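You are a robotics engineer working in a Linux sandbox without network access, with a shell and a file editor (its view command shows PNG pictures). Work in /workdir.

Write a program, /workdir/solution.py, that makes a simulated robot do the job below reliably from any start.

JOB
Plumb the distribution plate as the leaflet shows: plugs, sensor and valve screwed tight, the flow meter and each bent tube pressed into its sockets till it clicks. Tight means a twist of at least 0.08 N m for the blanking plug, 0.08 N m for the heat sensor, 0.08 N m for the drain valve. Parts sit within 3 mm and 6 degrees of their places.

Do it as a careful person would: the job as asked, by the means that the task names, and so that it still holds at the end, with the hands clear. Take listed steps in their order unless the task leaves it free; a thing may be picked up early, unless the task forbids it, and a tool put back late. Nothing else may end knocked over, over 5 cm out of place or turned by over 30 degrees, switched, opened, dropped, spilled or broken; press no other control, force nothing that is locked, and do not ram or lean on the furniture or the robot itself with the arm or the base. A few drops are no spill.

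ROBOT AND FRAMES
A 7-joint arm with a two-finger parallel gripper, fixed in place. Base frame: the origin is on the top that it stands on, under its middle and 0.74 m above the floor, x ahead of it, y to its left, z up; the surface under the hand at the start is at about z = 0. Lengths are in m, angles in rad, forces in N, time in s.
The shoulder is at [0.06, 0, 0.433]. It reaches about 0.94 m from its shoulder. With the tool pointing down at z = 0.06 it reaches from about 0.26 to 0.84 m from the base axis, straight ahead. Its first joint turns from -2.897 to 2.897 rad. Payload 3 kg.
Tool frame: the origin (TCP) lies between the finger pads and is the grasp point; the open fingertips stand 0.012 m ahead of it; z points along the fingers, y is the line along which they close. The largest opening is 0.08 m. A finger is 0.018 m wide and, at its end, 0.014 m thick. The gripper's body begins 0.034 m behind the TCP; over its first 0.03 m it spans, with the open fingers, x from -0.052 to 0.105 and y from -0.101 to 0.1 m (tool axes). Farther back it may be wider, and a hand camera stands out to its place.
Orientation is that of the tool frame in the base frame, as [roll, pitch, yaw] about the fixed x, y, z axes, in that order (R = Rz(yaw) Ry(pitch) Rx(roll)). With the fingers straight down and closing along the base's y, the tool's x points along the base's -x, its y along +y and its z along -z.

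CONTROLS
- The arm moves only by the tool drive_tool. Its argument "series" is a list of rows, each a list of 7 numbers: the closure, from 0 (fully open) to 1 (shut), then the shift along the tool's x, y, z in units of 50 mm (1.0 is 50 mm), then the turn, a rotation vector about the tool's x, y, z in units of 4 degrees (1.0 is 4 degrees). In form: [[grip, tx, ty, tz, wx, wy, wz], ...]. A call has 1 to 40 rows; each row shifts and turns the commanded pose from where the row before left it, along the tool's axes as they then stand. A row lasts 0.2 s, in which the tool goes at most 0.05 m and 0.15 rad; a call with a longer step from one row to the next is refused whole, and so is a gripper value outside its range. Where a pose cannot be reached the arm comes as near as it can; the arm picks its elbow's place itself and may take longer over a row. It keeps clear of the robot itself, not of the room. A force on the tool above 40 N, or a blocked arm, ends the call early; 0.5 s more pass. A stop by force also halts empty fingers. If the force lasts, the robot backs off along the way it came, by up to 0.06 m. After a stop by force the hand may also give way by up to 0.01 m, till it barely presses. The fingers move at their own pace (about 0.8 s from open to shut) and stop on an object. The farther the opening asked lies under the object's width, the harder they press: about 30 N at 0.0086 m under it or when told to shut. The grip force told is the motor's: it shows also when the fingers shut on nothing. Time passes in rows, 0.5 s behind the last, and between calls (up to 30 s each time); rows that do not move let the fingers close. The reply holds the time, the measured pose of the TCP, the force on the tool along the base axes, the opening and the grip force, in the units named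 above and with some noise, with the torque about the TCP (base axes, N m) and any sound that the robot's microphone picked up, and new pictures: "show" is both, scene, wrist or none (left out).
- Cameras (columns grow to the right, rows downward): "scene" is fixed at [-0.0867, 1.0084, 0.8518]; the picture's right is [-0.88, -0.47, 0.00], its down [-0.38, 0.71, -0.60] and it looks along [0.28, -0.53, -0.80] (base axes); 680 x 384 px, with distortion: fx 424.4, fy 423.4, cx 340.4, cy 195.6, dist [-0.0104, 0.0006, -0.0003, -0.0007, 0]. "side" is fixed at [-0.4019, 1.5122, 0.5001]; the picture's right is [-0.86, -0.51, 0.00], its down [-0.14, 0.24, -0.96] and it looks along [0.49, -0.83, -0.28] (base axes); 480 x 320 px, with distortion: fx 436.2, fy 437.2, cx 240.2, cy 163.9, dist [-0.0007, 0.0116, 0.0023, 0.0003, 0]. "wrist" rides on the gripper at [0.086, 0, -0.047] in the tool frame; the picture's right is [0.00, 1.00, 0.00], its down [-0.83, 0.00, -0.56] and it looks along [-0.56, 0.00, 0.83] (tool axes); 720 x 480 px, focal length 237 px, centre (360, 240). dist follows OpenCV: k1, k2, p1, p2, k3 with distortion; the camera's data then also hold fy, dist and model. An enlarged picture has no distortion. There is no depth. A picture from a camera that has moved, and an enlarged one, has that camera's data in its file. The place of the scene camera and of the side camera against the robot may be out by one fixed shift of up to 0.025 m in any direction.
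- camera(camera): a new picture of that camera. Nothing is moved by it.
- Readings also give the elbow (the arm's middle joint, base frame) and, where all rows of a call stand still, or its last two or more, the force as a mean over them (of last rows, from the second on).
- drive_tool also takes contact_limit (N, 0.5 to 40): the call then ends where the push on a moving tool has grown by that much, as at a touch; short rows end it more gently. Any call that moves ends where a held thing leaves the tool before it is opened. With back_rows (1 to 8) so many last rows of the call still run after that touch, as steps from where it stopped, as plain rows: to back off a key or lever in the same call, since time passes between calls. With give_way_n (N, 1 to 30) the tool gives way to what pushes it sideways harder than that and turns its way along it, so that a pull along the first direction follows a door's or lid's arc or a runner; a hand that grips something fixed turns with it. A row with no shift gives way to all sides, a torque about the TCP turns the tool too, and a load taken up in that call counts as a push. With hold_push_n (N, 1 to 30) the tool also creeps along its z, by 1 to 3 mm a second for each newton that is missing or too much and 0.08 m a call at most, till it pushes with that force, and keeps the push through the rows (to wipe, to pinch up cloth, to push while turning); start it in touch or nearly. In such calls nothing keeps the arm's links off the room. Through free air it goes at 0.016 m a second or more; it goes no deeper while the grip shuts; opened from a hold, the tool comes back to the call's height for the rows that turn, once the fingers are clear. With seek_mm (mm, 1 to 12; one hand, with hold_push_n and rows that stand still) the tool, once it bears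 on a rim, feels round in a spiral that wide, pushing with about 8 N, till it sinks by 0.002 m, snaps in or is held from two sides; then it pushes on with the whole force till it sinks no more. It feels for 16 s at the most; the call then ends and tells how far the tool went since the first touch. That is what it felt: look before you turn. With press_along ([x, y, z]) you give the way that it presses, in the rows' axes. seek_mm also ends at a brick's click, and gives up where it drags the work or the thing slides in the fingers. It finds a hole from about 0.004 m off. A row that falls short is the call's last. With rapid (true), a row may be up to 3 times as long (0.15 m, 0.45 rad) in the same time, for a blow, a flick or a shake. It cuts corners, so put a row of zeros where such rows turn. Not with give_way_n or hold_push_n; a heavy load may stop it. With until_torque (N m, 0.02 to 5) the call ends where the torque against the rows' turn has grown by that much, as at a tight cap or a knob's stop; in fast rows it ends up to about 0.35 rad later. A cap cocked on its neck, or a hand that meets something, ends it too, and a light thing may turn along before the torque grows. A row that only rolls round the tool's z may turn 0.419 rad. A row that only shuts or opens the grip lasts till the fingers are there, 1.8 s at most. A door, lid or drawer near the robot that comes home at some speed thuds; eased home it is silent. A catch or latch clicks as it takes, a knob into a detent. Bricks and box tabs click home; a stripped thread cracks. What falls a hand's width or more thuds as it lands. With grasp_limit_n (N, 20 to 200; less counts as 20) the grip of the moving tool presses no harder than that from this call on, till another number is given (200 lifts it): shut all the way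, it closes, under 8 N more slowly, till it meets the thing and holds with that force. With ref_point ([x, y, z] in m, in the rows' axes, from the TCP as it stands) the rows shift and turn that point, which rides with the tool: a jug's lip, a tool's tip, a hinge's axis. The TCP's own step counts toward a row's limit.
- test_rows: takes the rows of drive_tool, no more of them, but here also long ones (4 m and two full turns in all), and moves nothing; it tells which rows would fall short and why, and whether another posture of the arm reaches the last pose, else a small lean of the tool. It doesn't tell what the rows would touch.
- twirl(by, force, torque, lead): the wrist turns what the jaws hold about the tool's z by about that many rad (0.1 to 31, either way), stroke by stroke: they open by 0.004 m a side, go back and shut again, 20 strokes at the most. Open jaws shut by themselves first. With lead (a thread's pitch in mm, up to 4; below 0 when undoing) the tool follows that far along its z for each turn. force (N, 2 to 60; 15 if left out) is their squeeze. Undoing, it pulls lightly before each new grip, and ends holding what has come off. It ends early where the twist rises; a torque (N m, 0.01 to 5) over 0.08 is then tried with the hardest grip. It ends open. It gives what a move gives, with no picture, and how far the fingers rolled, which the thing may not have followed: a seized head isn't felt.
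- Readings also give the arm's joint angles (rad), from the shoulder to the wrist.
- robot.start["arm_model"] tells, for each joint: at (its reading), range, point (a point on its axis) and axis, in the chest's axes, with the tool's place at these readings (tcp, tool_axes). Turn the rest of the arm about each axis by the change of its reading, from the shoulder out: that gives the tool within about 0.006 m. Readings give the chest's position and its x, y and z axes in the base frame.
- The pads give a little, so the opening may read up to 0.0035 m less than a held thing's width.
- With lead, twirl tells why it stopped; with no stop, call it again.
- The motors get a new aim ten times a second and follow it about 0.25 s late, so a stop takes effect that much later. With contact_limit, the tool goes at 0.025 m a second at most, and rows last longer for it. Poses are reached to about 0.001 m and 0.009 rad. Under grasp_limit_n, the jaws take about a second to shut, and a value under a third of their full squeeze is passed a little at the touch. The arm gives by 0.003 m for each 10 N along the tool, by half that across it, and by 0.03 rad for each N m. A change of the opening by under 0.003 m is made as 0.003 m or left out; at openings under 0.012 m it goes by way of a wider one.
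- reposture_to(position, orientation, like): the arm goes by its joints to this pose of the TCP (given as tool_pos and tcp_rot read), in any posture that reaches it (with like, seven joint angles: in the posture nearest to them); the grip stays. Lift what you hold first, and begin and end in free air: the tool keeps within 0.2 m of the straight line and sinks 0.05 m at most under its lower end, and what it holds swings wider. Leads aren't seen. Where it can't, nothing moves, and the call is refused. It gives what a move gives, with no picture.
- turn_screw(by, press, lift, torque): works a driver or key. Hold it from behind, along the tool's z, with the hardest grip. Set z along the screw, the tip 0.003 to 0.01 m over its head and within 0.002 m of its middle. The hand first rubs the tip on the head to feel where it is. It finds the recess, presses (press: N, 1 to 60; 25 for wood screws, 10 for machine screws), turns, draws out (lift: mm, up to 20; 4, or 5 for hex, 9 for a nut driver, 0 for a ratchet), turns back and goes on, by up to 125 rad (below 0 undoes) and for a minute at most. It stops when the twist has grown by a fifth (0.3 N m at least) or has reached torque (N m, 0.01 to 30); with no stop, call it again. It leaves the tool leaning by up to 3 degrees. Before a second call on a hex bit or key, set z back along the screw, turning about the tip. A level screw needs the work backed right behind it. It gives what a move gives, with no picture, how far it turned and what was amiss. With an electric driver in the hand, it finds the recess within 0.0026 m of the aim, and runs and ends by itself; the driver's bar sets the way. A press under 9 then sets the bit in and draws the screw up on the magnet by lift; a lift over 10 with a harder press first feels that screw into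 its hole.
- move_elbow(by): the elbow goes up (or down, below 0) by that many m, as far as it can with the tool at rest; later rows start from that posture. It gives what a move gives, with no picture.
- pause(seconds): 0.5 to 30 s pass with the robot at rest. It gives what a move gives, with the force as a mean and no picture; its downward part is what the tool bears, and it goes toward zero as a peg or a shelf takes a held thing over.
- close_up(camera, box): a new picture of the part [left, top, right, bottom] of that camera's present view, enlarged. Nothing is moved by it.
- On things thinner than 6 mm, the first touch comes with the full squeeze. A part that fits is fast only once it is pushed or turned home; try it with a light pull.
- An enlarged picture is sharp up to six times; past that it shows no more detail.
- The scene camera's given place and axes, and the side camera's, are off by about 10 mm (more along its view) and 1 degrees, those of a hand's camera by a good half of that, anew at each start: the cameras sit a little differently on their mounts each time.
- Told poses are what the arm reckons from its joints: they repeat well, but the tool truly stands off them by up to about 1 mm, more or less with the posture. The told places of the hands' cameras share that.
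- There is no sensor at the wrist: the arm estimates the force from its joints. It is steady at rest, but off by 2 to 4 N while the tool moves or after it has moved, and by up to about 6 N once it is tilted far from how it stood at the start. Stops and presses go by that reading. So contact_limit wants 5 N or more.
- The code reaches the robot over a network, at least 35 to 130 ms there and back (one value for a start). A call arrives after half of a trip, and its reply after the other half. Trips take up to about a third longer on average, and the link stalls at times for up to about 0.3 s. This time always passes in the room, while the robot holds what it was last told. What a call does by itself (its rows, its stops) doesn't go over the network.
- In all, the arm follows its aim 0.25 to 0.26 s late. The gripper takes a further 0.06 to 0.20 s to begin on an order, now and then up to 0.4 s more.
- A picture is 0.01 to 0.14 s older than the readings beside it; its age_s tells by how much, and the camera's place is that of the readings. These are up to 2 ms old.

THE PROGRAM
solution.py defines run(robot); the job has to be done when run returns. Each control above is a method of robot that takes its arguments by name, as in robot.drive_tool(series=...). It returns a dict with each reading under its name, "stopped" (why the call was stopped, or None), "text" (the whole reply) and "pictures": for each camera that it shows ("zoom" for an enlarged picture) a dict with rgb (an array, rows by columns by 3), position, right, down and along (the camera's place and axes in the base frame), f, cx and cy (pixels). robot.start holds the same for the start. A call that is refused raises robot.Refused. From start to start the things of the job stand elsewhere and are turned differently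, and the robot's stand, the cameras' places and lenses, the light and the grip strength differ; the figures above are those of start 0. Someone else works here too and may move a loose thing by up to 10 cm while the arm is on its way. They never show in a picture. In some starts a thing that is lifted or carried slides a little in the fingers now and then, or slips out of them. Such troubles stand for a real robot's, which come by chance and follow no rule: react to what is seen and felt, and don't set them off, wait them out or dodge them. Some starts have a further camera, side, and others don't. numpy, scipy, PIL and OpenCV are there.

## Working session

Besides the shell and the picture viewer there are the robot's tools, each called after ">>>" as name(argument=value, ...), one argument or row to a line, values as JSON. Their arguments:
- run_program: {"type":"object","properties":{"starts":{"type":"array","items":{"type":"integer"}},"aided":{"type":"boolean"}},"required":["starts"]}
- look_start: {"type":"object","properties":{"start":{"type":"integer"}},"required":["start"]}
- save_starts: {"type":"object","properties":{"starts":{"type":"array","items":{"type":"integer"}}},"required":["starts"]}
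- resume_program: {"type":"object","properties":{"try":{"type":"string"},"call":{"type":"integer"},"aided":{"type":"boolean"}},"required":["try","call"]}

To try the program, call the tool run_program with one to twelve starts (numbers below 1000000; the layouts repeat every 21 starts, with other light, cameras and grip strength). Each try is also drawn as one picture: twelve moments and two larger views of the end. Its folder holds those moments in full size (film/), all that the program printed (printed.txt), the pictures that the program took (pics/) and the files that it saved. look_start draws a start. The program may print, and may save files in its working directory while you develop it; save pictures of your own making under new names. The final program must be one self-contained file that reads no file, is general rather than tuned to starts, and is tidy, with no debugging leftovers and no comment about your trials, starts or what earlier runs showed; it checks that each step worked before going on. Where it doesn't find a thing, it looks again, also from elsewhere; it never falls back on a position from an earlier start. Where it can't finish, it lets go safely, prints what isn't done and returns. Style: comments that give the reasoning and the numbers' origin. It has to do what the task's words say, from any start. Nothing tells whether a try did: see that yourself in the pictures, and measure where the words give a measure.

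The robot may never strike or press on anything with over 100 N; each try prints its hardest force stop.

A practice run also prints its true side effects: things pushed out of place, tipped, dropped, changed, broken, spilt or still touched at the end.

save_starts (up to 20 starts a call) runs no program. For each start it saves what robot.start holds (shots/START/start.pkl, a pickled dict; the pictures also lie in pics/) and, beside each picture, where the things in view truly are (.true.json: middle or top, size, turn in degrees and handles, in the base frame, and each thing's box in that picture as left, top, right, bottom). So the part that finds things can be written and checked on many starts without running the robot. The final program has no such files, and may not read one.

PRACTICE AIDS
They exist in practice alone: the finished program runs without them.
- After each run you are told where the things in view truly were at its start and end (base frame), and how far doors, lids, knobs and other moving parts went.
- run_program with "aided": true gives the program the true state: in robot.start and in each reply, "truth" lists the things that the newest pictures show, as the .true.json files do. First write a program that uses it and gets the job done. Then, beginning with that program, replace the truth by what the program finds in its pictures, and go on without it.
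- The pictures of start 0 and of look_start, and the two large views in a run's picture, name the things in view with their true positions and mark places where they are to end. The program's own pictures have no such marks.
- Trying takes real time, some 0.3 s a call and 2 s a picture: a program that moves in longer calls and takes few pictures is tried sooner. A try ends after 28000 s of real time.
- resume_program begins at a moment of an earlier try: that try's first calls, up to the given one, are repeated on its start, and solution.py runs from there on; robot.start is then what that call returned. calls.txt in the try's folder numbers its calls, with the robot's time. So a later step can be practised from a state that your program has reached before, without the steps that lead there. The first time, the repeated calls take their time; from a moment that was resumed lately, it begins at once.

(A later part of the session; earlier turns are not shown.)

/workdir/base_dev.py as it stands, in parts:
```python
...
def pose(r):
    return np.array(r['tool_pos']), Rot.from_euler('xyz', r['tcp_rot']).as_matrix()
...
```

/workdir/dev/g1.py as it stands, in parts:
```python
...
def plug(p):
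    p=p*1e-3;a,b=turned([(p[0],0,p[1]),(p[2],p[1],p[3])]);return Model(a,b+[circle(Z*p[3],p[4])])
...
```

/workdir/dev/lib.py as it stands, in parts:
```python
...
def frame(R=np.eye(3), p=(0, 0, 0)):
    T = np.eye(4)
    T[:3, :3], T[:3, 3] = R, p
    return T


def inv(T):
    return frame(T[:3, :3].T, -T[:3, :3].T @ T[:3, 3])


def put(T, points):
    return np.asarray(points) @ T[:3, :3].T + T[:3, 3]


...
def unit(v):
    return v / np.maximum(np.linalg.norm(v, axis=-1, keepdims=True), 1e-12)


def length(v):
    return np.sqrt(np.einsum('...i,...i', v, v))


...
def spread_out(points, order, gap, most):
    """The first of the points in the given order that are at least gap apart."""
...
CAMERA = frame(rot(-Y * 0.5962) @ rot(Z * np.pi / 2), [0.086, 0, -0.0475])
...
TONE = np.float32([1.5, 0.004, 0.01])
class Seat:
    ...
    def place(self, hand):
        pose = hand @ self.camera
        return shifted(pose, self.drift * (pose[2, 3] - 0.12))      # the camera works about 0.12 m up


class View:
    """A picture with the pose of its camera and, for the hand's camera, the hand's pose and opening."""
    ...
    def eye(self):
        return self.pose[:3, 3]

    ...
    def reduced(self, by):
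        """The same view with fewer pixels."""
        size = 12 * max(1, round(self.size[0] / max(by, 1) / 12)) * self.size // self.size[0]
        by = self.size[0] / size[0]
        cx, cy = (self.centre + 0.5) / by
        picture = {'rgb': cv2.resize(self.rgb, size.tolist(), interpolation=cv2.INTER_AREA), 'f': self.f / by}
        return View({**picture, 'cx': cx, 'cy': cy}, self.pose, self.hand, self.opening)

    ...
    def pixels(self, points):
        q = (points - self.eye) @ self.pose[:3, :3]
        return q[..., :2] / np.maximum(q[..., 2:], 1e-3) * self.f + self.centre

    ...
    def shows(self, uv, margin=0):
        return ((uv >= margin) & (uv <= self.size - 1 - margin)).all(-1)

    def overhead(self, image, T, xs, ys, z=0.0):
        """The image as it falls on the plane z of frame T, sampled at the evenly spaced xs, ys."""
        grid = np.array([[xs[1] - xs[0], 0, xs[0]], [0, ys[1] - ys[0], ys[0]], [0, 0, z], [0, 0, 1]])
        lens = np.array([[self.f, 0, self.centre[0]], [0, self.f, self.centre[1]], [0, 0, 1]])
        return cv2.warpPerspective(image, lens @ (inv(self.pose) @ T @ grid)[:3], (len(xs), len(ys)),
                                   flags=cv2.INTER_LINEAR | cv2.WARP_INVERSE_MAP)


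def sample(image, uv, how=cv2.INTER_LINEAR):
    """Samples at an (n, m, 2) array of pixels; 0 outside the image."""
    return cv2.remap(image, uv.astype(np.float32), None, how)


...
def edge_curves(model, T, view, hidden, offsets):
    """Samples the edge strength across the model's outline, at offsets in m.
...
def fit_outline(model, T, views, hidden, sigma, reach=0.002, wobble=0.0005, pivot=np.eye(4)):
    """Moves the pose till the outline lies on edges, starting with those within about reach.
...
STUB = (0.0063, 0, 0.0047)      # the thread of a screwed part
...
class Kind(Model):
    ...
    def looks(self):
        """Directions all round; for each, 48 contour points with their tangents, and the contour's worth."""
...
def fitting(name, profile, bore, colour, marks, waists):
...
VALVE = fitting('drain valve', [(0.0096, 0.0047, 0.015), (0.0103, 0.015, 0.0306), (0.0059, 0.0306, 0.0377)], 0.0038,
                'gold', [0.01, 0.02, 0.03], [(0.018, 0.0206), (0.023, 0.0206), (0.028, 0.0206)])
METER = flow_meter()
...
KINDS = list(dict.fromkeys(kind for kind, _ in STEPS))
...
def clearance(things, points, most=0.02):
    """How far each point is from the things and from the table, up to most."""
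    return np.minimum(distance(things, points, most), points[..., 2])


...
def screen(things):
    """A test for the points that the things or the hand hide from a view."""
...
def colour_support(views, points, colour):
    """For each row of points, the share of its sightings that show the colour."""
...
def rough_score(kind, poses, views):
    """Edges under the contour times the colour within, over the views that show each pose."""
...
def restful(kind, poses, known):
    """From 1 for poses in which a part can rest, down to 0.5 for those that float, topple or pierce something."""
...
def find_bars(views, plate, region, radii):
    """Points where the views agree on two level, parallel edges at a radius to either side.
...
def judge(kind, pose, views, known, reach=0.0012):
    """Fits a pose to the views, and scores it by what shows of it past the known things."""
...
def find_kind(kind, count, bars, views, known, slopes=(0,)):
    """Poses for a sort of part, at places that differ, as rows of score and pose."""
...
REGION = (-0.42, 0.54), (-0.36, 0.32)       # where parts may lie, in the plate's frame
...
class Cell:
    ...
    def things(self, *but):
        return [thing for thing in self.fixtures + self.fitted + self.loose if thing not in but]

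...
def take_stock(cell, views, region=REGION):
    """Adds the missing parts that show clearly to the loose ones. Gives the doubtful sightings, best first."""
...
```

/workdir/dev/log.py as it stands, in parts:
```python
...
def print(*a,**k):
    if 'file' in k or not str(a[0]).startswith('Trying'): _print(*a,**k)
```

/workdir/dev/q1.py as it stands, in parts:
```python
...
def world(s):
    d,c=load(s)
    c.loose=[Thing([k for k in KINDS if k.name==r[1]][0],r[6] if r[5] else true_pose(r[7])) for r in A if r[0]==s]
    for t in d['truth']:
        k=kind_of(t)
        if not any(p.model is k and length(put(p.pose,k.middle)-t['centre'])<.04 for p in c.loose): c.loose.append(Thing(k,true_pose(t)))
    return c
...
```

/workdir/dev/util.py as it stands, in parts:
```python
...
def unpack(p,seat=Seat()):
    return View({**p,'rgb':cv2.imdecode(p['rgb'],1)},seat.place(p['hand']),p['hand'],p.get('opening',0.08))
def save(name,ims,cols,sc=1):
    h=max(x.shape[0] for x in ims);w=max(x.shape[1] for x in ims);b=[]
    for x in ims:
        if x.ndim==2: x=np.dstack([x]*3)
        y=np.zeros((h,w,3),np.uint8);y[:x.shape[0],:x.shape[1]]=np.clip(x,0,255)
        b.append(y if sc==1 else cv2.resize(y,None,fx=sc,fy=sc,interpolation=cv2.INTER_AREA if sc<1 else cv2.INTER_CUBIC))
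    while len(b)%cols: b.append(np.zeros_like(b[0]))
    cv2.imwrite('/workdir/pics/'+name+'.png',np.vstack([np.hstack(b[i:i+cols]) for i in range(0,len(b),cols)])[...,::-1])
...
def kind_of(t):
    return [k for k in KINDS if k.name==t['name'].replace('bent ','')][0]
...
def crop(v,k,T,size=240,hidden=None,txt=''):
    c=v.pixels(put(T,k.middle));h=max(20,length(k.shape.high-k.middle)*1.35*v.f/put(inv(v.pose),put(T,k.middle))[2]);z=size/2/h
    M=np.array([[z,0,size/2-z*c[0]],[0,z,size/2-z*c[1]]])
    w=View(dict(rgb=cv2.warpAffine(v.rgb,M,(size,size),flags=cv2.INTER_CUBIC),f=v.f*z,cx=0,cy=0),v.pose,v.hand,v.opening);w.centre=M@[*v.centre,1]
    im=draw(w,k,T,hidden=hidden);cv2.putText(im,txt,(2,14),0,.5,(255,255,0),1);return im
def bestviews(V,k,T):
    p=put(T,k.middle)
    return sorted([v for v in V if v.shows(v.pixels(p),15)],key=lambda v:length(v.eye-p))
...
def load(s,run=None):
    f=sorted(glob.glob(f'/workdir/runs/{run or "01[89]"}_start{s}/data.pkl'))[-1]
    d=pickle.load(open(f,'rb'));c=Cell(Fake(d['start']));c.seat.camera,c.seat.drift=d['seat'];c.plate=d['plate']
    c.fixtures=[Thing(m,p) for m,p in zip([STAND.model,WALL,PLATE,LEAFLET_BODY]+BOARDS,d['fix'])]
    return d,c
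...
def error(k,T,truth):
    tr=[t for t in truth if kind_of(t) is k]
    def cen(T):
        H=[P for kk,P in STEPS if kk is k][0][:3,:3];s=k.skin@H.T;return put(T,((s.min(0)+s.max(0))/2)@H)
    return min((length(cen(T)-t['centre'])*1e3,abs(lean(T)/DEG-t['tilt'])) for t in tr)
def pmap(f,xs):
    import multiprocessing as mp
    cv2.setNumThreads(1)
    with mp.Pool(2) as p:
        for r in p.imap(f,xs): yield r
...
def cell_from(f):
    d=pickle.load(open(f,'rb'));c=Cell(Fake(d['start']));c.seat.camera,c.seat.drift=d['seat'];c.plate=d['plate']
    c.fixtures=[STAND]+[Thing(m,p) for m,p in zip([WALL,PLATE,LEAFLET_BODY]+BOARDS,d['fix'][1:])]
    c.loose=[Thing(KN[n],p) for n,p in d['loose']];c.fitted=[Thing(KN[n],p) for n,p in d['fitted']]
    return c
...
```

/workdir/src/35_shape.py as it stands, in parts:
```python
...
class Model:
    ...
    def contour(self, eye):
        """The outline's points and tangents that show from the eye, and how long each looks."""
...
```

```bash
cd /workdir/dev; cat >> util.py <<'EOF'
def run_survey(run):
    """The cell, survey views and layout truth of a logged try."""
    D=f'/workdir/runs/{run}/';s=int(run.split('start')[1])
    key='/workdir/cache/%s.pkl'%'_'.join('%.4f'%x for x in json.load(open(D+'pics/000_scene.json'))['position'])
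    c=cell_from(key);c.loose=[];V=[]
    for f in sorted(glob.glob(D+'pics/*_zoom.json')):
        j=json.load(open(f))
        if abs(j['f']-354.9)>1 or abs(j['cy']-360)>1:
            if len(V)>12 and length(np.array(j['position'])[2:])<.5: break
            continue
        R=Rotation.from_matrix(np.c_[j['right'],j['down'],j['along']]).as_matrix();hand=frame(R,j['position'])@inv(CAMERA)
        V.append(View({**j,'rgb':cv2.imread(f[:-4]+'png')[...,::-1].copy()},c.seat.place(hand),hand,0.08))
    return c,V[1:17],TRUTH[s%21]
try: TRUTH=pickle.load(open('/workdir/dev/truths.pkl','rb'))
except OSError:
    TRUTH={}
    for s in range(21,42):
        f=sorted(glob.glob(f'/workdir/runs/01[89]_start{s}/data.pkl'))
        if f: TRUTH[s%21]=pickle.load(open(f[-1],'rb'))['truth']
    pickle.dump(TRUTH,open('/workdir/dev/truths.pkl','wb'))
EOF
cat > z1.py <<'EOF'
from util import *
print(sorted(TRUTH),[len(t) for t in TRUTH.values()])
run,name=sys.argv[1:3]
c,V,tr=run_survey(run);print(len(V))
k=[k for k in KINDS if name in k.name][0];t=[t for t in tr if kind_of(t) is k][0];print(t)
from q1 import world
w=world(21+int(run.split('start')[1])%21)
T=[p for p in w.loose if p.model is k][0].pose
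known=c.things()+[p for p in w.loose if p.model is not k]
print('judge',judge(k,T,V,known)[0],'rough',rough_score(k,T[None],V),'colour',colour_support(V,put(T,k.marks)[None],k.colour),'rest',restful(k,T[None],known))
for v in V:
    uv=v.pixels(put(T,k.marks)[None])
    if v.shows(uv).any(): print((sample(v.tones,uv,cv2.INTER_NEAREST)[0]*TONE).mean(0),colour_support([v],put(T,k.marks)[None],k.colour),rough_score(k,T[None],[v]))
b=find_bars(V,c.plate,REGION,[k.radius])[k.radius]
points,dirs,st=(col[clearance(known,b[0])>.003] for col in b)
tint=colour_support(V,points[:,None],k.colour);seeds=spread_out(points,np.argsort(-st*(.1+tint)),.005,100)
for n,i in enumerate(seeds):
    if length(points[i]-put(T,k.middle))<k.size: print(n,put(inv(T),points[i])*1e3,dirs[i]@T[:3,:3],st[i],tint[i])
print([(round(s,2),put(p,k.middle)) for s,p in find_kind(k,1,b,V,known)])
EOF
python3 z1.py 029_start46 meter;python3 z1.py 029_start57 valve
```

```text
[0, 1, 2, 3, 4, 5, 6, 7, 8, 9, 10, 11, 12, 14, 15, 16, 17, 18, 19, 20] [13, 13, 13, 13, 13, 13, 13, 13, 13, 13, 13, 13, 13, 13, 13, 13, 13, 13, 13, 13]
16
{'name': 'flow meter', 'centre': [0.427, 0.374, 0.021], 'size': [0.072, 0.028, 0.042], 'yaw': 153.0, 'tilt': 0, 'foot_top_z': [0.0, 0.042]}
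judge 0.685301806702769 rough [0.42] colour [0.92] rest [1.]
[43.5   0.07  0.32] [0.83] [0.35]
[38.62  0.07  0.38] [0.83] [0.34]
[51.38  0.02  0.17] [0.59] [0.21]
[41.25  0.1   0.5 ] [0.62] [0.27]
[92.62  0.03  0.43] [0.83] [0.25]
[45.    0.07  0.43] [0.83] [0.29]
[15.75  0.05  0.08] [0.71] [0.2]
[27.    0.04  0.23] [0.83] [0.26]
[46.12  0.02  0.52] [0.74] [0.28]
0 [25.32 -0.29 43.37] [-0.07 -1.    0.  ] 0.7411764705882353 0.9782608695652175
2 [-21.23   2.77  43.37] [-1.   -0.02 -0.  ] 0.6823529411764706 0.9722222222222222
3 [-22.04  -4.39  43.37] [ 0.25 -0.97  0.  ] 0.6784313725490196 0.9722222222222222
54 [ 7.39  3.98 15.37] [-1.    0.03 -0.  ] 0.36470588235294116 0.9782608695652175
[(np.float64(0.69), array([0.42, 0.37, 0.02])), (np.float64(0.25), array([ 0.12, -0.04,  0.02]))]
[0, 1, 2, 3, 4, 5, 6, 7, 8, 9, 10, 11, 12, 14, 15, 16, 17, 18, 19, 20] [13, 13, 13, 13, 13, 13, 13, 13, 13, 13, 13, 13, 13, 13, 13, 13, 13, 13, 13, 13]
16
{'name': 'drain valve', 'centre': [0.278, -0.234, 0.01], 'size': [0.021, 0.021, 0.038], 'yaw': -145.0, 'tilt': 90, 'foot_top_z': [-0.003, 0.023]}
judge 0.19288234317853942 rough [0.1] colour [0.52] rest [1.]
[48.5   0.41  1.27] [0.42] [0.08]
[50.5   0.33  1.25] [0.05] [0.03]
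[48.5   0.5   1.16] [0.51] [0.15]
[46.5   0.55  1.03] [0.83] [0.15]
[48.5   0.43  1.19] [0.41] [0.06]
[48.    0.5   0.93] [0.63] [0.14]
[44.    0.56  0.73] [0.8] [0.05]
[45.5   0.55  0.83] [0.78] [0.11]
[180.     0.01   1.38] [0.] [0.04]
[51.5   0.29  1.47] [0.] [0.03]
0 [-3.26 -4.25 29.5 ] [ 0.3  -0.58 -0.76] 0.27058823529411763 0.6836603202071845
1 [-1.36  0.13  7.29] [-0.3   0.54 -0.79] 0.2980392156862745 0.44313729978075217
2 [-8.82  6.05 22.95] [ 0.21 -0.42 -0.88] 0.21176470588235294 0.6039216471653359
13 [ -1.22 -16.88  18.9 ] [-0.28  0.5  -0.82] 0.3176470588235294 0.19607843137254904
[(np.float64(0.15), array([ 0.28, -0.23,  0.02])), (np.float64(0.15), array([ 0.27, -0.23,  0.02])), (np.float64(0.09), array([ 0.58, -0.35,  0.03]))]
```

```bash
cd /workdir/dev; cat > z2.py <<'EOF'
import os;os.environ['OMP_NUM_THREADS']=os.environ['OPENBLAS_NUM_THREADS']='1'
from util import *
import lib
def nm(k): return k.name.split()[k.screwed or k is METER]
def one(run):
    c,V,tr=run_survey(run);log=[];fk=lib.find_kind
    def f(k,*a,**kw):
        r=fk(k,*a,**kw);n=a[0];log.append(nm(k)+' '+' '.join(('%.2f'%s)[1:]+('' if error(k,p,tr)[0]<5 and error(k,p,tr)[1]<12 else 'x') for s,p in r[:n+1]));return r
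    lib.find_kind=f;t=time.time()
    d=take_stock(c,V);lib.find_kind=fk
    return run[-2:]+' %ds '%(time.time()-t)+'|'.join(log)
for r in pmap(one,sys.argv[1:]): print(r,flush=True)
EOF
python3 z2.py $(cd ../runs; ls -d 029*)
```

```text
44 60s green .82|red .84|orange .74|blue .73|gold .67|meter .62 .33x|white .63 .37x|silver .61 .39x|sensor .68|valve .53|plug .68 .68 .58 .20x
46 57s green .75x|red .82|orange .75|blue .69|gold .67x|meter .69 .26x|white .65 .42x|silver .70 .41x|sensor .64 .14x|valve .59|plug .66 .65 .62 .29x
47 52s green .73|red .72|orange .84 .56x|blue .75|gold .65|meter .68 .35x|white .63 .43x|silver .63 .38x|sensor .45 .19x|valve .57|plug .68 .66 .61 .39x
48 54s green .76|red .82|orange .73|blue .83|gold .67|meter .58|white .62 .32x|silver .64 .42x|sensor .62 .14x|valve .54|plug .68 .64 .49x .34x
49 57s green .74|red .77|orange .78|blue .73|gold .67|meter .70|white .61 .40x|silver .63x .46x|sensor .54 .29x|valve .54|plug .65 .64 .59 .35x
50 56s green .74|red .77|orange .76|blue .74|gold .65|meter .69 .27x|white .66 .35x|silver .66 .39x|sensor .53x .12x|valve .49|plug .71 .64 .37x .33x
52 54s green .72|red .79|orange .79|blue .74|gold .70|meter .58 .33x|white .62 .39x|silver .59 .39x|sensor .71 .17x|valve .57|plug .68 .65 .64
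53 61s green .74|red .80|orange .53x|blue .82|gold .66|meter .66 .21x|white .66 .38x|silver .64|sensor .60 .18x|valve .56|plug .71 .61 .61 .27x
54 52s green .73|red .80|orange .74|blue .78|gold .65|meter .65 .25x|white .56 .40x|silver .66 .47x|sensor .61|valve .40|plug .64 .63 .63
57 53s green .72|red .80|orange .75|blue .72|gold .72|meter .28x .19x|white .59 .39x|silver .56 .34x|sensor .69|valve .15x .15x|plug .62 .58 .56 .24x
```

```bash
cd /workdir/dev; cat > z3.py <<'EOF'
from util import *
from q1 import world
run,name=sys.argv[1:3]
c,V,tr=run_survey(run)
k=[k for k in KINDS if name in k.name][0]
w=world(21+int(run.split('start')[1])%21)
T=[p for p in w.loose if p.model is k][0].pose;print(T,put(T,k.middle))
known=c.things()+[p for p in w.loose if p.model is not k]
s,T2=judge(k,T,V,known,.003);print(s,T2)
save('z',[crop(v,k,T,240,screen(known)) for v in bestviews(V,k,T)][:12],6)
EOF
python3 z3.py 029_start57 valve
```

```text
[[ 0.38 -0.73 -0.56  0.29]
 [ 0.27 -0.49  0.83 -0.25]
 [-0.88 -0.47  0.01  0.01]
 [ 0.    0.    0.    1.  ]] [ 0.28 -0.23  0.01]
0.19102743014724108 [[ 0.38 -0.72 -0.58  0.29]
 [ 0.28 -0.51  0.82 -0.25]
 [-0.88 -0.47  0.01  0.01]
 [ 0.    0.    0.    1.  ]]
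```

View /workdir/pics/z.png

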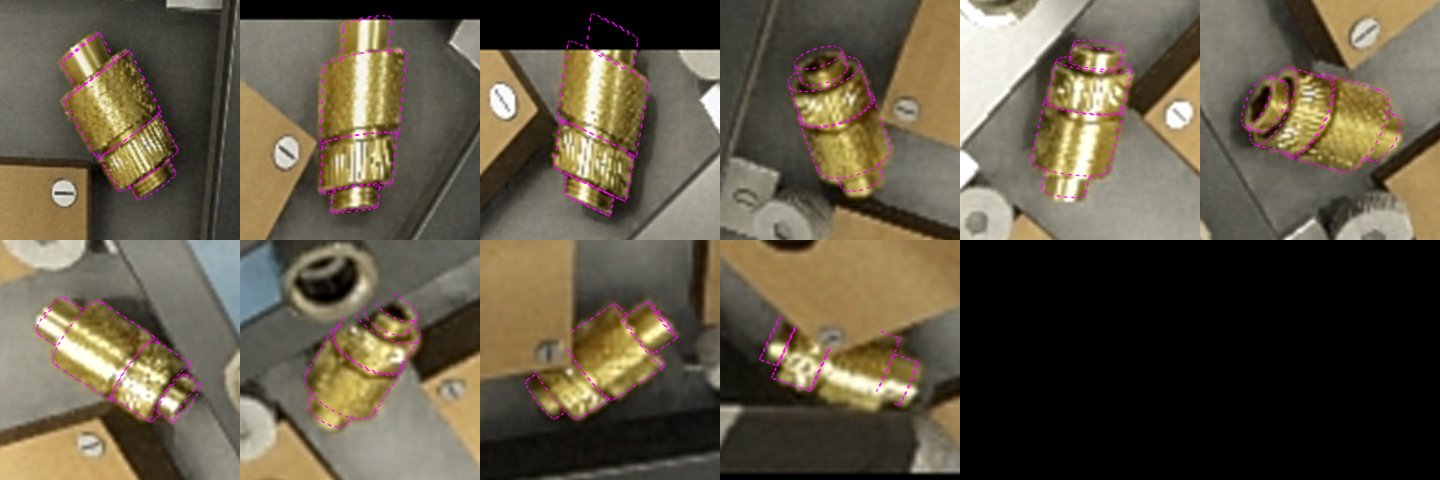

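```bash
cd /workdir/dev; sed -n 60,157p ../src/35_shape.py; cat >> z3.py <<'EOF'
near=[v for v in V if v.shows(v.pixels(put(T,k.marks))).any()]
p,f,s=fit_outline(k,T,near,screen(known),.0012*np.array([2]*3+[80]*3),.0012);print(f/s,s,k.looks[2].mean(),[round(float(v.faint)) for v in near])
v=bestviews(V,k,T)[0]
cu,wt,sl=edge_curves(k,p,v,screen(known),np.linspace(-.002,.002,21));pts=k.contour(put(inv(p),v.eye))
print(len(cu),len(pts[0]))
if len(cu)==len(pts[0]):
  for i in range(0,len(cu),3): print((pts[0][i]*1e3).round(1),pts[1][i].round(1),wt[i].round(2),(cu[i]*10).round().astype(int))
EOF
python3 z3.py 029_start57 valve | tail -n +9
```

```text
        """Points all over the surface, at most gap apart."""
        points = []
        for T, half, is_round in zip(self.frames, self.half, self.round):
            grid = np.stack(np.meshgrid(*[np.linspace(-1, 1, int(2 * h / gap) + 2) for h in half]), -1).reshape(-1, 3)
            grid = grid[abs(grid).max(1) == 1]
            if is_round:
                grid[:, :2] = unit(grid[:, :2]) * abs(grid[:, :2]).max(1, keepdims=True)
            points.append(put(T, grid * half))
        points = np.concatenate(points)
        return points[self.distance(points) > -0.0005]


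# A line of an outline is a row of point, tangent and radius. With a radius it stands for one side
# of a round bar, which the eye sees at a place that depends on where it is.
LINE_GAP = 0.002


def lines(points, tangents, radius=0.0):
    tangents = np.broadcast_to(tangents, points.shape)
    return np.concatenate([np.c_[points, tangents, np.full(len(points), r)] for r in sorted({radius, -radius})])


def straight(a, b, radius=0.0):
    return lines(spaced(a, b, LINE_GAP), unit(np.subtract(b, a)), radius)


def circle(centre, radius):
    angle = spaced(0, 2 * np.pi, LINE_GAP / radius)
    out = np.c_[np.cos(angle), np.sin(angle), 0 * angle]
    return lines(centre + radius * out, np.cross(Z, out))


def box_edges(low, high, radius=0.0):
    corners = np.stack(np.meshgrid(*zip(np.add(low, radius), np.subtract(high, radius))), -1).reshape(-1, 3)
    return np.concatenate([straight(a, b, radius) for a in corners for b in corners
                           if (a != b).sum() == 1 and (b >= a).all()])


class Model:
    """A shape with its outline."""

    def __init__(self, pieces, outline=(np.zeros((0, 7)),)):
        self.shape, self.outline = Shape(pieces), np.concatenate(outline)

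    def contour(self, eye):
        """The outline's points and tangents that show from the eye, and how long each looks."""
        points, tangents, radius = self.outline[:, :3], self.outline[:, 3:6], self.outline[:, 6:]
        side = np.cross(tangents, eye - points)
        sine = np.clip(radius / (length(side)[:, None] + 1e-9), -1, 1)
        points = points + radius * (unit(side) * np.sqrt(1 - sine ** 2) + np.cross(unit(side), tangents) * sine)
        seen = ~self.shape.hides(points, eye)
        return points[seen], tangents[seen], (length(side) / length(eye - points))[seen]


def balanced(weight, normals):
    """Weights that let many parallel lines count for less, since any long edge matches them all."""
    return weight / np.sqrt(np.exp(((normals @ normals.T) ** 2 - 1) / 0.15) @ weight + 3)


def turned(profile, at=np.zeros(3)):
    """Pieces and outline of a lathe part, from rows of radius, lower and upper height."""
    pieces, outline = [], []
    for radius, low, high in profile:
        low, high = at + Z * low, at + Z * high
        pieces.append(rod(low, high, radius))
        outline += [straight(low, high, radius), circle(low, radius), circle(high, radius)]
    return pieces, outline


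def bent(corners, radius, bend):
    """Pieces and outline of a tube along right-angled corners, which are rounded with the bend's radius."""
    path = [corners[0]]
    for before, corner, after in zip(corners, corners[1:], corners[2:]):
        u, v = unit(corner - before), unit(after - corner)
        path += [corner + bend * (v - u + u * np.sin(a) - v * np.cos(a)) for a in np.linspace(0, np.pi / 2, 6)]
    path.append(corners[-1])
    spans = list(zip(path, path[1:]))
    return ([rod(a, b, radius) for a, b in spans],
            [straight(a, b, radius) for a, b in spans] + [circle(path[0], radius), circle(path[-1], radius)])


def fingers(opening):
    """The two fingers in the tool frame: the tip as described, the slanting root as it shows in pictures."""
    pieces = []
    for side in 1, -1:
        T = frame(rot(Z * np.pi * (side < 0)), Y * side * opening / 2)
        pieces += [box([-0.009, 0, -0.007], [0.009, 0.014, 0.012], T),
                   box([-0.0105, -0.006, -0.021], [0.0105, 0.006, 0], T @ frame(rot(X * 0.5), [0, 0.011, -0.005])),
                   box([-0.0105, 0.012, -0.034], [0.0105, 0.027, -0.021], T)]
    return pieces


# The hand's body, the box on its back, the camera with its bracket, and the wrist.
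PALM = [box([-0.02, -0.102, -0.11], [0.02, 0.102, -0.034]), box([-0.032, -0.08, -0.11], [0.032, 0.08, -0.06]),
        box([-0.053, -0.016, -0.09], [-0.02, 0.016, -0.043]),
        box([-0.014, -0.014, -0.027], [0.014, 0.014, -0.001], CAMERA),
        box([0.02, -0.014, -0.1], [0.1, 0.014, -0.065]), rod([0, 0, -0.11], [0, 0, -0.16], 0.046),
        rod([0, 0, -0.16], [0, 0, -0.3], 0.058)]
[ 0.39  0.18  0.42  0.32  0.26  0.31 -0.01  0.3   0.35  0.39] [13.83 17.31 20.77 20.1  17.75 20.44 13.3  16.05 15.13 16.53] 20.07171865099796 [20, 25, 22, 21, 20, 20, 17, 17, 20, 23]
191 191
[-3.4  5.3  0.8] [0. 0. 1.] 0.99 [0 1 2 3 4 6 7 7 7 7 7 6 5 5 6 7 8 8 8 8 8]
[ 3.1 -5.5  0.8] [0. 0. 1.] 0.99 [ 3  2  5  7  7  6  5  5  6  8  8  8  7  6  3  0 -2 -3 -3 -3 -3]
[-2.9  5.6  0. ] [-0.9 -0.5  0. ] 0.17 [-7 -6 -5 -2  1  0 -2 -3 -5 -7 -6 -4 -2 -1  0  1  0  0  0  0  0]
[-6.2  1.   0. ] [-0.2 -1.   0. ] 0.76 [-9 -9 -9 -9 -8 -7 -6 -5 -2  0  3  5  7  8  8  8  6  4  2  1  0]
[-4.5 -4.5  0. ] [ 0.7 -0.7  0. ] 0.97 [-9 -9 -8 -8 -8 -8 -7 -5 -2  1  4  6  7  7  7  5  3  1  0  1  1]
[ 1.  -6.2  0. ] [ 1.   0.2 -0. ] 0.37 [-7 -6 -5 -4 -4 -3 -2 -1  0  1  3  4  4  4  3  2  2  2  2  2  2]
[-6.2 -1.   4.7] [ 0.2 -1.   0. ] 0.92 [-3 -4 -5 -5 -5 -5 -2  1  5  7  9  9  9  9  7  6  8  9  8  7  3]
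[-2.9 -5.6  4.7] [ 0.9 -0.5  0. ] 0.84 [ 7  6  4  3  1  2  4  7  8  9  9 10  9  9  8  4  0 -2 -3 -3 -5]
[-5.3  8.   9. ] [0. 0. 1.] 1.0 [ 3  5  7  9  9 10 10 10 10 10  9  9  9  9  9  9  8  8  8  8  8]
[-5.3  8.  14.1] [0. 0. 1.] 1.0 [-6 -6 -5 -3 -1  1  3  4  3  1  0 -2 -3 -4 -2  0  1  0  0 -1 -2]
[ 4.5 -8.5  9. ] [0. 0. 1.] 1.0 [5 7 7 8 8 8 8 8 8 9 9 9 8 7 6 4 3 3 3 3 3]
[ 4.5 -8.5 14.1] [0. 0. 1.] 1.0 [-1 -2 -3 -3 -5 -6 -6 -5 -3 -2 -2 -1  0  0  0  1  1  2  2  2  3]
[-6.6  7.   4.7] [-0.7 -0.7  0. ] 0.21 [-1 -2 -3 -3 -3 -3 -3 -2 -2  0  1  2  4  4  4  4  3  1  0  0  0]
[-9.4  1.9  4.7] [-0.2 -1.   0. ] 0.72 [-4 -6 -6 -5 -4 -2  1  4  7  8  9  9  9  9  7  3 -1 -4 -6 -7 -7]
[-8.8 -3.8  4.7] [ 0.4 -0.9  0. ] 0.99 [-7 -8 -7 -5 -3  0  4  7  9  9  9  8  5  5  7  8  8  5  0 -5 -7]
[-5.1 -8.1  4.7] [ 0.8 -0.5  0. ] 0.88 [ 8  6  4  2  2  4  6  8  9  9  9  8  5  1 -3 -5 -5 -4 -4 -5 -5]
[ 0.5 -9.6  4.7] [ 1.   0.1 -0. ] 0.44 [3 3 3 2 1 1 1 2 2 1 1 0 0 1 1 2 2 1 0 0 0]
[ 5.9 -7.6  4.7] [ 0.8  0.6 -0. ] 0.2 [-5 -4 -4 -4 -4 -2  1  3  2  1 -2 -4 -4 -4 -4 -4 -3 -3 -3 -2 -2]
[-6.6  7.  15. ] [-0.7 -0.7  0. ] 0.19 [-6 -6 -3  0  3  6  7  8  8  6  4  1 -3 -4 -4 -4 -6 -8 -7 -6 -4]
[-9.4  1.9 15. ] [-0.2 -1.   0. ] 0.72 [-3 -3 -4 -3  1  5  8  9  9  8  6  2 -3 -5 -3  1  4  6  8  8  8]
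[-8.8 -3.8 15. ] [ 0.4 -0.9  0. ] 0.99 [ 0  3  6  7  6  5  1 -1  0  1  2  0 -2 -4 -3  0  2  2  2  2  5]
[-5.1 -8.1 15. ] [ 0.8 -0.5  0. ] 0.88 [-2 -1  1  4  5  6  6  4  2 -1 -4 -6 -7 -7 -4  0  5  7  9  9  8]
[ 0.5 -9.6 15. ] [ 1.   0.1 -0. ] 0.44 [ 0 -3 -5 -6 -6 -3  1  4  7  8  9  8  5  3  2  2  2  0 -4 -7 -9]
[ 5.9 -7.6 15. ] [ 0.8  0.6 -0. ] 0.18 [ 7  8  8  6  2  0  0  0 -1 -3 -5 -8 -9 -8 -7 -5 -4 -4 -4 -5 -5]
[-5.7  8.6 19.9] [0. 0. 1.] 1.0 [3 4 5 6 8 8 9 9 8 8 7 6 6 5 4 3 3 5 6 7 8]
[-5.7  8.6 25.7] [0. 0. 1.] 1.0 [2 2 4 5 6 6 5 4 4 4 4 5 6 7 7 7 8 7 7 7 6]
[ 4.8 -9.1 16. ] [0. 0. 1.] 1.0 [1 0 0 2 3 5 6 7 7 8 7 6 4 3 2 2 1 1 1 2 2]
[ 4.8 -9.1 21.8] [0. 0. 1.] 1.0 [ 1  0 -1 -3 -3 -3 -1  2  5  6  7  7  7  6  5  3  2  2  3  4  4]
[ 4.8 -9.1 27.7] [0. 0. 1.] 1.0 [ 0 -1 -3 -3 -3  1  3  5  7  7  7  7  6  4  1 -1 -2 -2 -2 -1  0]
[-4.3  9.4 15. ] [-0.9 -0.4  0. ] 0.17 [ 6  7  8  8  7  5  2 -2 -4 -3 -2 -1 -1 -2 -3 -5 -6 -7 -8 -8 -7]
[-8.7  5.6 15. ] [-0.5 -0.8  0. ] 0.41 [-6 -5 -2  0  3  4  5  5  4  2  0 -1  0  2  3  3  1 -1 -2 -2  0]
[-10.3   0.   15. ] [-0. -1.  0.] 0.84 [ 0  0  1  3  6  7  8  9  7  4 -1 -6 -8 -8 -7 -4 -1  3  6  8  9]
[-8.7 -5.6 15. ] [ 0.5 -0.8  0. ] 1.0 [ 0  2  4  5  4  2 -2 -3  0  2  2 -1 -3 -5 -3 -1  1  1 -2 -3  0]
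[-4.3 -9.4 15. ] [ 0.9 -0.4  0. ] 0.81 [-2  0  3  5  6  7  7  6  4  2 -1 -3 -1  3  7  9 10 10 10  9  8]
[  1.5 -10.2  15. ] [ 1.   0.1 -0. ] 0.35 [-5 -5 -7 -8 -8 -5 -2  1  3  5  6  6  4  2  0 -1 -2 -3 -4 -5 -5]
[ 6.7 -7.8 15. ] [ 0.8  0.7 -0. ] 0.23 [ 0  2  3  3  0 -2 -1 -1 -2 -4 -6 -7 -8 -8 -8 -8 -7 -7 -7 -6 -6]
[ 9.2  4.7 30.6] [-0.5  0.9  0. ] 1.0 [-7 -8 -8 -8 -7 -5 -5 -6 -7 -7 -5 -4 -4 -5 -7 -8 -8 -9 -9 -9 -9]
[ 5.2  8.9 30.6] [-0.9  0.5  0. ] 0.88 [ 0  1  0  1  4  7  9  9  9  9  9  8  4  0 -5 -6 -5 -4 -3 -3 -3]
[-0.5 10.3 30.6] [-1. -0.  0.] 0.51 [-3 -2  1  5  7  8  8  7  8  8  8  9  8  7  5  3  1  0  0 -1 -1]
[-6.   8.4 30.6] [-0.8 -0.6  0. ] 0.03 [3 3 4 4 4 4 4 4 5 7 8 8 8 8 8 7 7 7 7 6 4]
[-9.6  3.8 30.6] [-0.4 -0.9  0. ] 0.57 [-2 -2 -1  0  1  2  4  6  8  9  9  8  8  7  7  7  6  3 -1 -4 -4]
[-10.1  -1.9  30.6] [ 0.2 -1.   0. ] 0.93 [-4 -5 -6 -6 -7 -8 -8 -8 -8 -6 -2  2  5  5  5  5  2 -2 -7 -8 -9]
[-7.5 -7.1 30.6] [ 0.7 -0.7  0. ] 0.97 [-3 -2 -4 -4 -4 -5 -5 -3 -1  0  2  4  4  3  4  5  5  4  1 -1 -2]
[ -2.4 -10.   30.6] [ 1.  -0.2  0. ] 0.67 [-2 -2 -2 -2 -2 -2  0  5  8  9  9  7  3 -3 -4 -3  0  0 -2 -5 -7]
[ 3.4 -9.7 30.6] [ 0.9  0.3 -0. ] 0.16 [ 1  0  0  0 -1 -1  0  0  1  3  4  2  0 -4 -7 -6 -4 -4 -5 -6 -7]
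[ 8.1 -6.4 30.6] [ 0.6  0.8 -0. ] 0.4 [-6 -6 -3  0  2  2  0  0  3  7  8  7  5  1 -2 -4 -5 -5 -4 -4 -3]
[10.3 -1.  30.6] [ 0.1  1.  -0. ] 0.82 [-4  0  3  6  7  6  4  4  7  9  9  9  9  7  3 -1 -5 -5 -4 -3 -2]
[-3.2  5.  35. ] [0. 0. 1.] 1.0 [1 0 0 0 1 3 5 6 7 8 8 8 8 8 8 8 8 8 8 8 7]
[ 2.9 -5.1 33.3] [0. 0. 1.] 1.0 [8 7 6 4 2 2 3 4 5 7 8 7 6 4 1 0 0 1 1 1 1]
[ 5.8  1.  30.6] [-0.2  1.   0. ] 0.93 [-3 -1  1  2  4  4  3  1  1  3  5  5  3  3  0 -3 -4 -3 -3 -4 -3]
[ 2.4  5.4 30.6] [-0.9  0.4  0. ] 0.82 [-9 -9 -8 -6 -2  1  3  3  3  2 -2 -6 -8 -8 -8 -8 -8 -8 -7 -7 -6]
[-3.2  4.9 30.6] [-0.8 -0.5  0. ] 0.02 [ 2  3  5  6  6  6  5  5  3  2  1  0 -2 -2 -3 -2 -2 -1  0  1  1]
[-5.9  0.  30.6] [-0. -1.  0.] 0.85 [-7 -7 -8 -8 -8 -9 -9 -9 -8 -7 -5 -1  1  3  3  1 -2 -5 -8 -9 -9]
[-3.2 -4.9 30.6] [ 0.8 -0.5  0. ] 0.89 [-4 -5 -5 -5 -5 -6 -5 -4 -3 -2  0  3  5  5  6  6  5  4  1 -1 -3]
[ 2.4 -5.4 30.6] [ 0.9  0.4 -0. ] 0.1 [-5 -5 -6 -6 -7 -6  0  6  8  9  9  9  7  4  2  5  7  6  0 -5 -6]
[ 5.8 -1.  30.6] [ 0.2  1.  -0. ] 0.77 [-6 -5 -2  1  4  7  8  9  9  8  5  2 -2 -5 -7 -8 -8 -7 -7 -7 -7]
[-3.2  4.9 37.7] [-0.8 -0.5  0. ] 0.05 [ 2  1  1  1  2  2  3  3  3  2  1  0 -1 -1 -1 -1 -1 -1  0  0  0]
[-5.9  0.  37.7] [-0. -1.  0.] 0.85 [ 1  0  0  0  0  2  4  6  8  8  8  7  6  3  0 -4 -6 -8 -8 -9 -9]
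[-3.2 -4.9 37.7] [ 0.8 -0.5  0. ] 0.89 [ 0  0  0 -1 -1  0  1  3  5  7  7  7  5  2 -2 -6 -7 -7 -7 -7 -8]
[ 2.4 -5.4 37.7] [ 0.9  0.4 -0. ] 0.11 [ 1  1  1  0 -1 -1 -2 -2 -1  0  2  4  4  4  2  0 -2 -3 -3 -4 -5]
[ 5.8 -1.  37.7] [ 0.2  1.  -0. ] 0.77 [-3 -3 -3 -3 -4 -5 -5 -5 -4 -1  2  4  4  5  4  3  2  1  0  0  0]
[-2.7  2.7 37.7] [-0.7 -0.7  0. ] 0.23 [-2 -2 -1  0  2  3  5  7  8  9  9  9  8  7  3 -1 -4 -5 -7 -7 -7]
[-2.7 -2.7 37.7] [ 0.7 -0.7  0. ] 0.97 [ 1  1  0  0  1  2  5  7  9  9  9  8  6  3 -1 -3 -6 -8 -7 -6 -6]
[ 2.7 -2.7 37.7] [ 0.7  0.7 -0. ] 0.27 [ 1  1  0 -1 -2 -4 -5 -5 -3 -1  1  2  3  3  2  2  1  0  0  0  0]
```

```bash
cd /workdir/dev; cat > z4.py <<'EOF'
from util import *
from q1 import world
c,V,tr=run_survey('029_start57');k=VALVE
w=world(36);T=[p for p in w.loose if p.model is k][0].pose
known=c.things()+[p for p in w.loose if p.model is not k]
T=judge(k,T,V,known)[1];ims=[]
for v in bestviews(V,k,T)[:7]:
    e=unit(put(inv(T),v.eye)-Z*.018);n=unit(e*[1,1,0])
    if abs(e[2])>.45: continue
    F=T@frame(np.c_[np.cross(Z,n),Z,n]);xs=np.arange(-.015,.015,.0001);ys=np.arange(-.004,.042,.0001)
    im=v.overhead(v.rgb,F,xs,ys)[::-1].copy()
    for r,a,b in [STUB,(0.0096, 0.0047, 0.015), (0.0103, 0.015, 0.0306), (0.0059, 0.0306, 0.0377)]:
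        for s in 1,-1: cv2.line(im,(int((s*r+.015)*1e4),int((.042-a)*1e4)),(int((s*r+.015)*1e4),int((.042-b)*1e4)),(255,0,255),1)
    for z in range(0,41,5): cv2.putText(im,'-%d'%z,(0,int(420-z*10)+4),0,.4,(0,255,255),1)
    cv2.putText(im,'%.2f'%e[2],(230,14),0,.5,(0,255,255),1);ims.append(im)
save('z',ims,5)
EOF
python3 z4.py
```

```text
(no output)
```

View /workdir/pics/z.png

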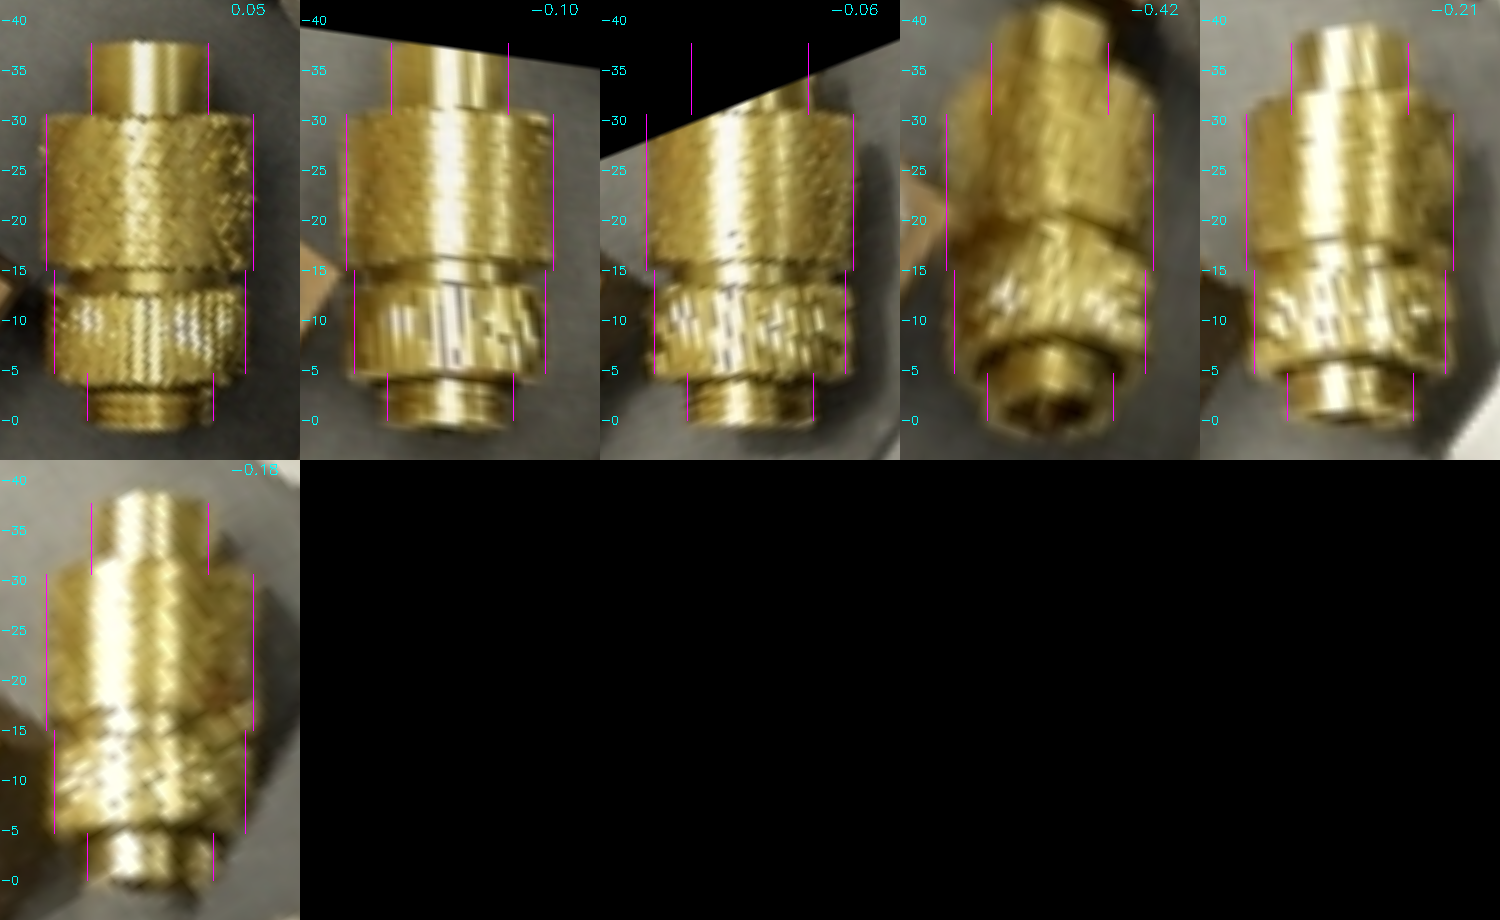

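```bash
cd /workdir/dev; python3 - <<'EOF'
from util import *
d,c=load(36);print(d.keys(),[ (k,type(v),len(v) if hasattr(v,'__len__') else '') for k,v in d.items()])
A=pickle.load(open('close_e,plug.pkl','rb'));print([(r[0],r[1],r[2],r[3],r[4],r[5]) for r in A if 'valve' in r[1]])
EOF
grep -l "close_" *.py; cat g8.py | head -40
```

```text
dict_keys(['pics', 'seat', 'plate', 'fix', 'close', 'start', 'truth', 'after']) [('pics', <class 'list'>, 16), ('seat', <class 'tuple'>, 2), ('plate', <class 'numpy.ndarray'>, 4), ('fix', <class 'list'>, 7), ('close', <class 'list'>, 13), ('start', <class 'dict'>, 15), ('truth', <class 'list'>, 13), ('after', <class 'list'>, 18)]
[(21, 'drain valve', np.float64(0.5360927631255618), (np.float64(1.8510971534370937), np.float64(0.548440956675314)), 1.3112761974334717, 0), (22, 'drain valve', np.float64(0.6352180201937027), (np.float64(0.5690796970503549), np.float64(0.30736410390132163)), 1.427764892578125, 0), (24, 'drain valve', np.float64(0.6232010212565927), (np.float64(0.5297332815986004), np.float64(0.43067988055879414)), 1.1571004390716553, 0), (26, 'drain valve', np.float64(0.6253749753204867), (np.float64(0.6514515726930807), np.float64(0.14686421733013744)), 1.1845698356628418, 0), (27, 'drain valve', np.float64(0.6336187636211285), (np.float64(0.8150533096588253), np.float64(0.269630226071629)), 1.1329784393310547, 0), (28, 'drain valve', np.float64(0.4981267912004482), (np.float64(0.8752334029684528), np.float64(2.66907078839614)), 1.339216947555542, 0), (29, 'drain valve', np.float64(0.6085019690655518), (np.float64(0.7365317690323637), np.float64(0.39132760986439646)), 1.2123019695281982, 0), (30, 'drain valve', np.float64(0.6296148729161938), (np.float64(0.4901403704751922), np.float64(0.18085651268671482)), 1.2296881675720215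, 0), (31, 'drain valve', np.float64(0.6149697105103428), (np.float64(0.43391455958362457), np.float64(0.17480689776966712)), 1.3348886966705322, 0), (32, 'drain valve', np.float64(0.5900403418294072), (np.float64(0.6418844663744315), np.float64(0.2630119775359532)), 1.1970045566558838, 18), (33, 'drain valve', np.float64(0.5880360617340756), (np.float64(0.44030929571865385), np.float64(0.249824704301981)), 1.3903541564941406, 0), (35, 'drain valve', np.float64(0.6290336464457922), (np.float64(0.24675902096135038), np.float64(0.13440556778226753)), 1.2699522972106934, 0), (36, 'drain valve', np.float64(0.4365920501143339), (np.float64(0.41254681453316244), np.float64(1.7596128220339864)), 1.162914514541626, 90), (37, 'drain valve', np.float64(0.6312868792257739), (np.float64(0.6570803626099144), np.float64(0.15617743990952795)), 1.1494688987731934, 0), (38, 'drain valve', np.float64(0.6197049207502104), (np.float64(1.3243152429888037), np.float64(0.5750983630621108)), 1.238832950592041, 0), (39, 'drain valve', np.float64(0.5330241564641004), (np.float64(0.5195163638161411), np.float64(0.40947081098276633)), 1.1780598163604736, 0), (40, 'drain valve', np.float64(0.5809400741778514), (np.float64(0.292525460450209), np.float64(1.1958270270627225)), 0.9607686996459961, 0), (41, 'drain valve', np.float64(0.6230407214848261), (np.float64(0.8267422914713329), np.float64(0.35481591763927184)), 1.052659511566162, 0)]
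common.py
e2.py
e8.py
f4.py
f5.py
g8.py
lib.py
q1.py
v4.py
import os;os.environ['OMP_NUM_THREADS']=os.environ['OPENBLAS_NUM_THREADS']='1'
from util import *
import lib
A=[r for r in pickle.load(open('close_e,plug.pkl','rb')) if r[1] in('red tube','blue tube','gold tube','green tube','white tube') and r[2]>.55 and r[5]==0 and r[7]['foot_top_z'][0]==0 and r[0]<36]
data=[]
for s in sorted({r[0] for r in A}):
    d,c=load(s)
    for r in A:
        if r[0]==s: data.append((r,[unpack(p,c.seat) for t,ps in d['close'] if t['name']==r[7]['name'] for p in ps],c.fixtures))
def one(a):
    dh,rad,bend=a;lib.TUBE_RADIUS,lib.BEND_RADIUS=rad*1e-3,bend*1e-3
    K={row[0]+' tube':lib.tube(row[0],row[1]+dh*1e-3,*row[2:]) for row in TUBES};o=[]
    for r,V,fx in data:
        k=K[r[1]];T,f,sn=fit_outline(k,shifted(r[6],-Z*dh*1e-3),V,screen(fx),np.array([.002]*3+[.1]*3),.0012);o.append((f.sum()/sn.sum(),T[2,3]*1e3,'red' in r[1] or 'blue' in r[1] or 'white' in r[1]))
    o=np.array(o);m=o[:,2]>0
    return a,'short %.3f z %.2f | tall %.3f z %.2f'%(*o[m,:2].mean(0),*o[~m,:2].mean(0))
print(len(data))
for r in pmap(one,[(dh,6.75,17.2) for dh in (0,-1,-1.5,-2,-3)]+[(-1.5,r,17.2) for r in (6.5,6.9,7.05)]+[(-1.5,6.75,b) for b in (15,16,18)]): print(*r)
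```

```bash
cd /workdir/dev; cat > z5.py <<'EOF'
import os;os.environ['OMP_NUM_THREADS']=os.environ['OPENBLAS_NUM_THREADS']='1'
from util import *
from q1 import world,A
import lib
data=[]
for run in '029_start57','029_start53','029_start54','029_start50','029_start47':
    c,V,tr=run_survey(run);w=world(21+int(run[-2:])%21);T=[p for p in w.loose if p.model is VALVE][0].pose
    V=bestviews(V,VALVE,T)[:7];kn=c.things()+[p for p in w.loose if p.model is not VALVE];data.append((V,judge(VALVE,T,V,kn)[1],kn))
for s in 36,32,28,39,21:
    d,c=load(s);w=world(s);T=[p for p in w.loose if p.model is VALVE][0].pose
    V=[unpack(p,c.seat).reduced(2) for t,ps in d['close'] if 'valve' in t['name'] for p in ps];kn=c.things()+[p for p in w.loose if p.model is not VALVE];data.append((V,judge(VALVE,T,V,kn)[1],kn))
def mk(x):
    r1,a,b,rg,c,r2,d,r3,e,bore=np.array(x)*1e-3
    return fitting('drain valve',[(r1,a,b)]+([(rg,b,c)] if c>b else [])+[(r2,c,d),(r3,d,e)],bore,'gold',[.01,.02,.03],[(.018,.0206)])
def one(x):
    k=mk(x);o=[]
    for V,T,kn in data:
        p,f,s=fit_outline(k,T,V,screen([t for t in kn if length(t.pose[:3,3]-T[:3,3])<.25]),.0012*np.array([2]*3+[80]*3),.0012);o.append(f.sum()/s.sum())
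    return np.array(o)
print(one([9.6,4.7,15,7,15,10.3,30.6,5.9,37.7,3.8]))
x=np.array([9.6,4.7,13.5,7,15.7,10.3,30.6,5.9,37.7,3.8]);W=np.array([3,1,1,1,1,3,1,1,1,1])/14
best=one(x);print(best)
for st in .5,.3:
  for rep in range(2):
    C=[x+st*s*np.eye(10)[i] for i in range(10) for s in(1,-1)];R=np.array([r@W for r in pmap(one,C)]).reshape(10,2)-best@W
    x=x+np.clip(st*(R[:,0]-R[:,1])/2/np.maximum(-(R.sum(1)),.004),-st,st);best=one(x);print(x,best,best@W,flush=True)
EOF
time python3 z5.py
```

```text
[0.33 0.58 0.59 0.49 0.64 0.46 0.62 0.57 0.6  0.57]
[0.32 0.55 0.59 0.48 0.62 0.46 0.59 0.56 0.59 0.57]
[ 9.97  4.9  13.41  6.7  15.84 10.23 30.1   5.76 38.2   4.24] [0.33 0.56 0.59 0.49 0.62 0.46 0.61 0.58 0.59 0.58] 0.49996801087071846
[ 9.89  4.97 13.25  6.42 15.91 10.21 30.43  5.58 37.7   4.36] [0.33 0.55 0.59 0.49 0.63 0.47 0.6  0.59 0.59 0.63] 0.505781357517575
[ 9.9   4.95 13.32  6.32 16.01 10.19 30.18  5.63 37.82  4.33] [0.34 0.56 0.59 0.5  0.63 0.47 0.61 0.59 0.6  0.63] 0.5086599837225808
[ 9.89  4.96 13.3   6.22 15.98 10.19 30.2   5.66 37.8   4.31] [0.34 0.56 0.59 0.49 0.63 0.47 0.61 0.59 0.6  0.63] 0.50876630806168
real	0m59.521s
user	1m44.265s
sys	0m0.830s
```

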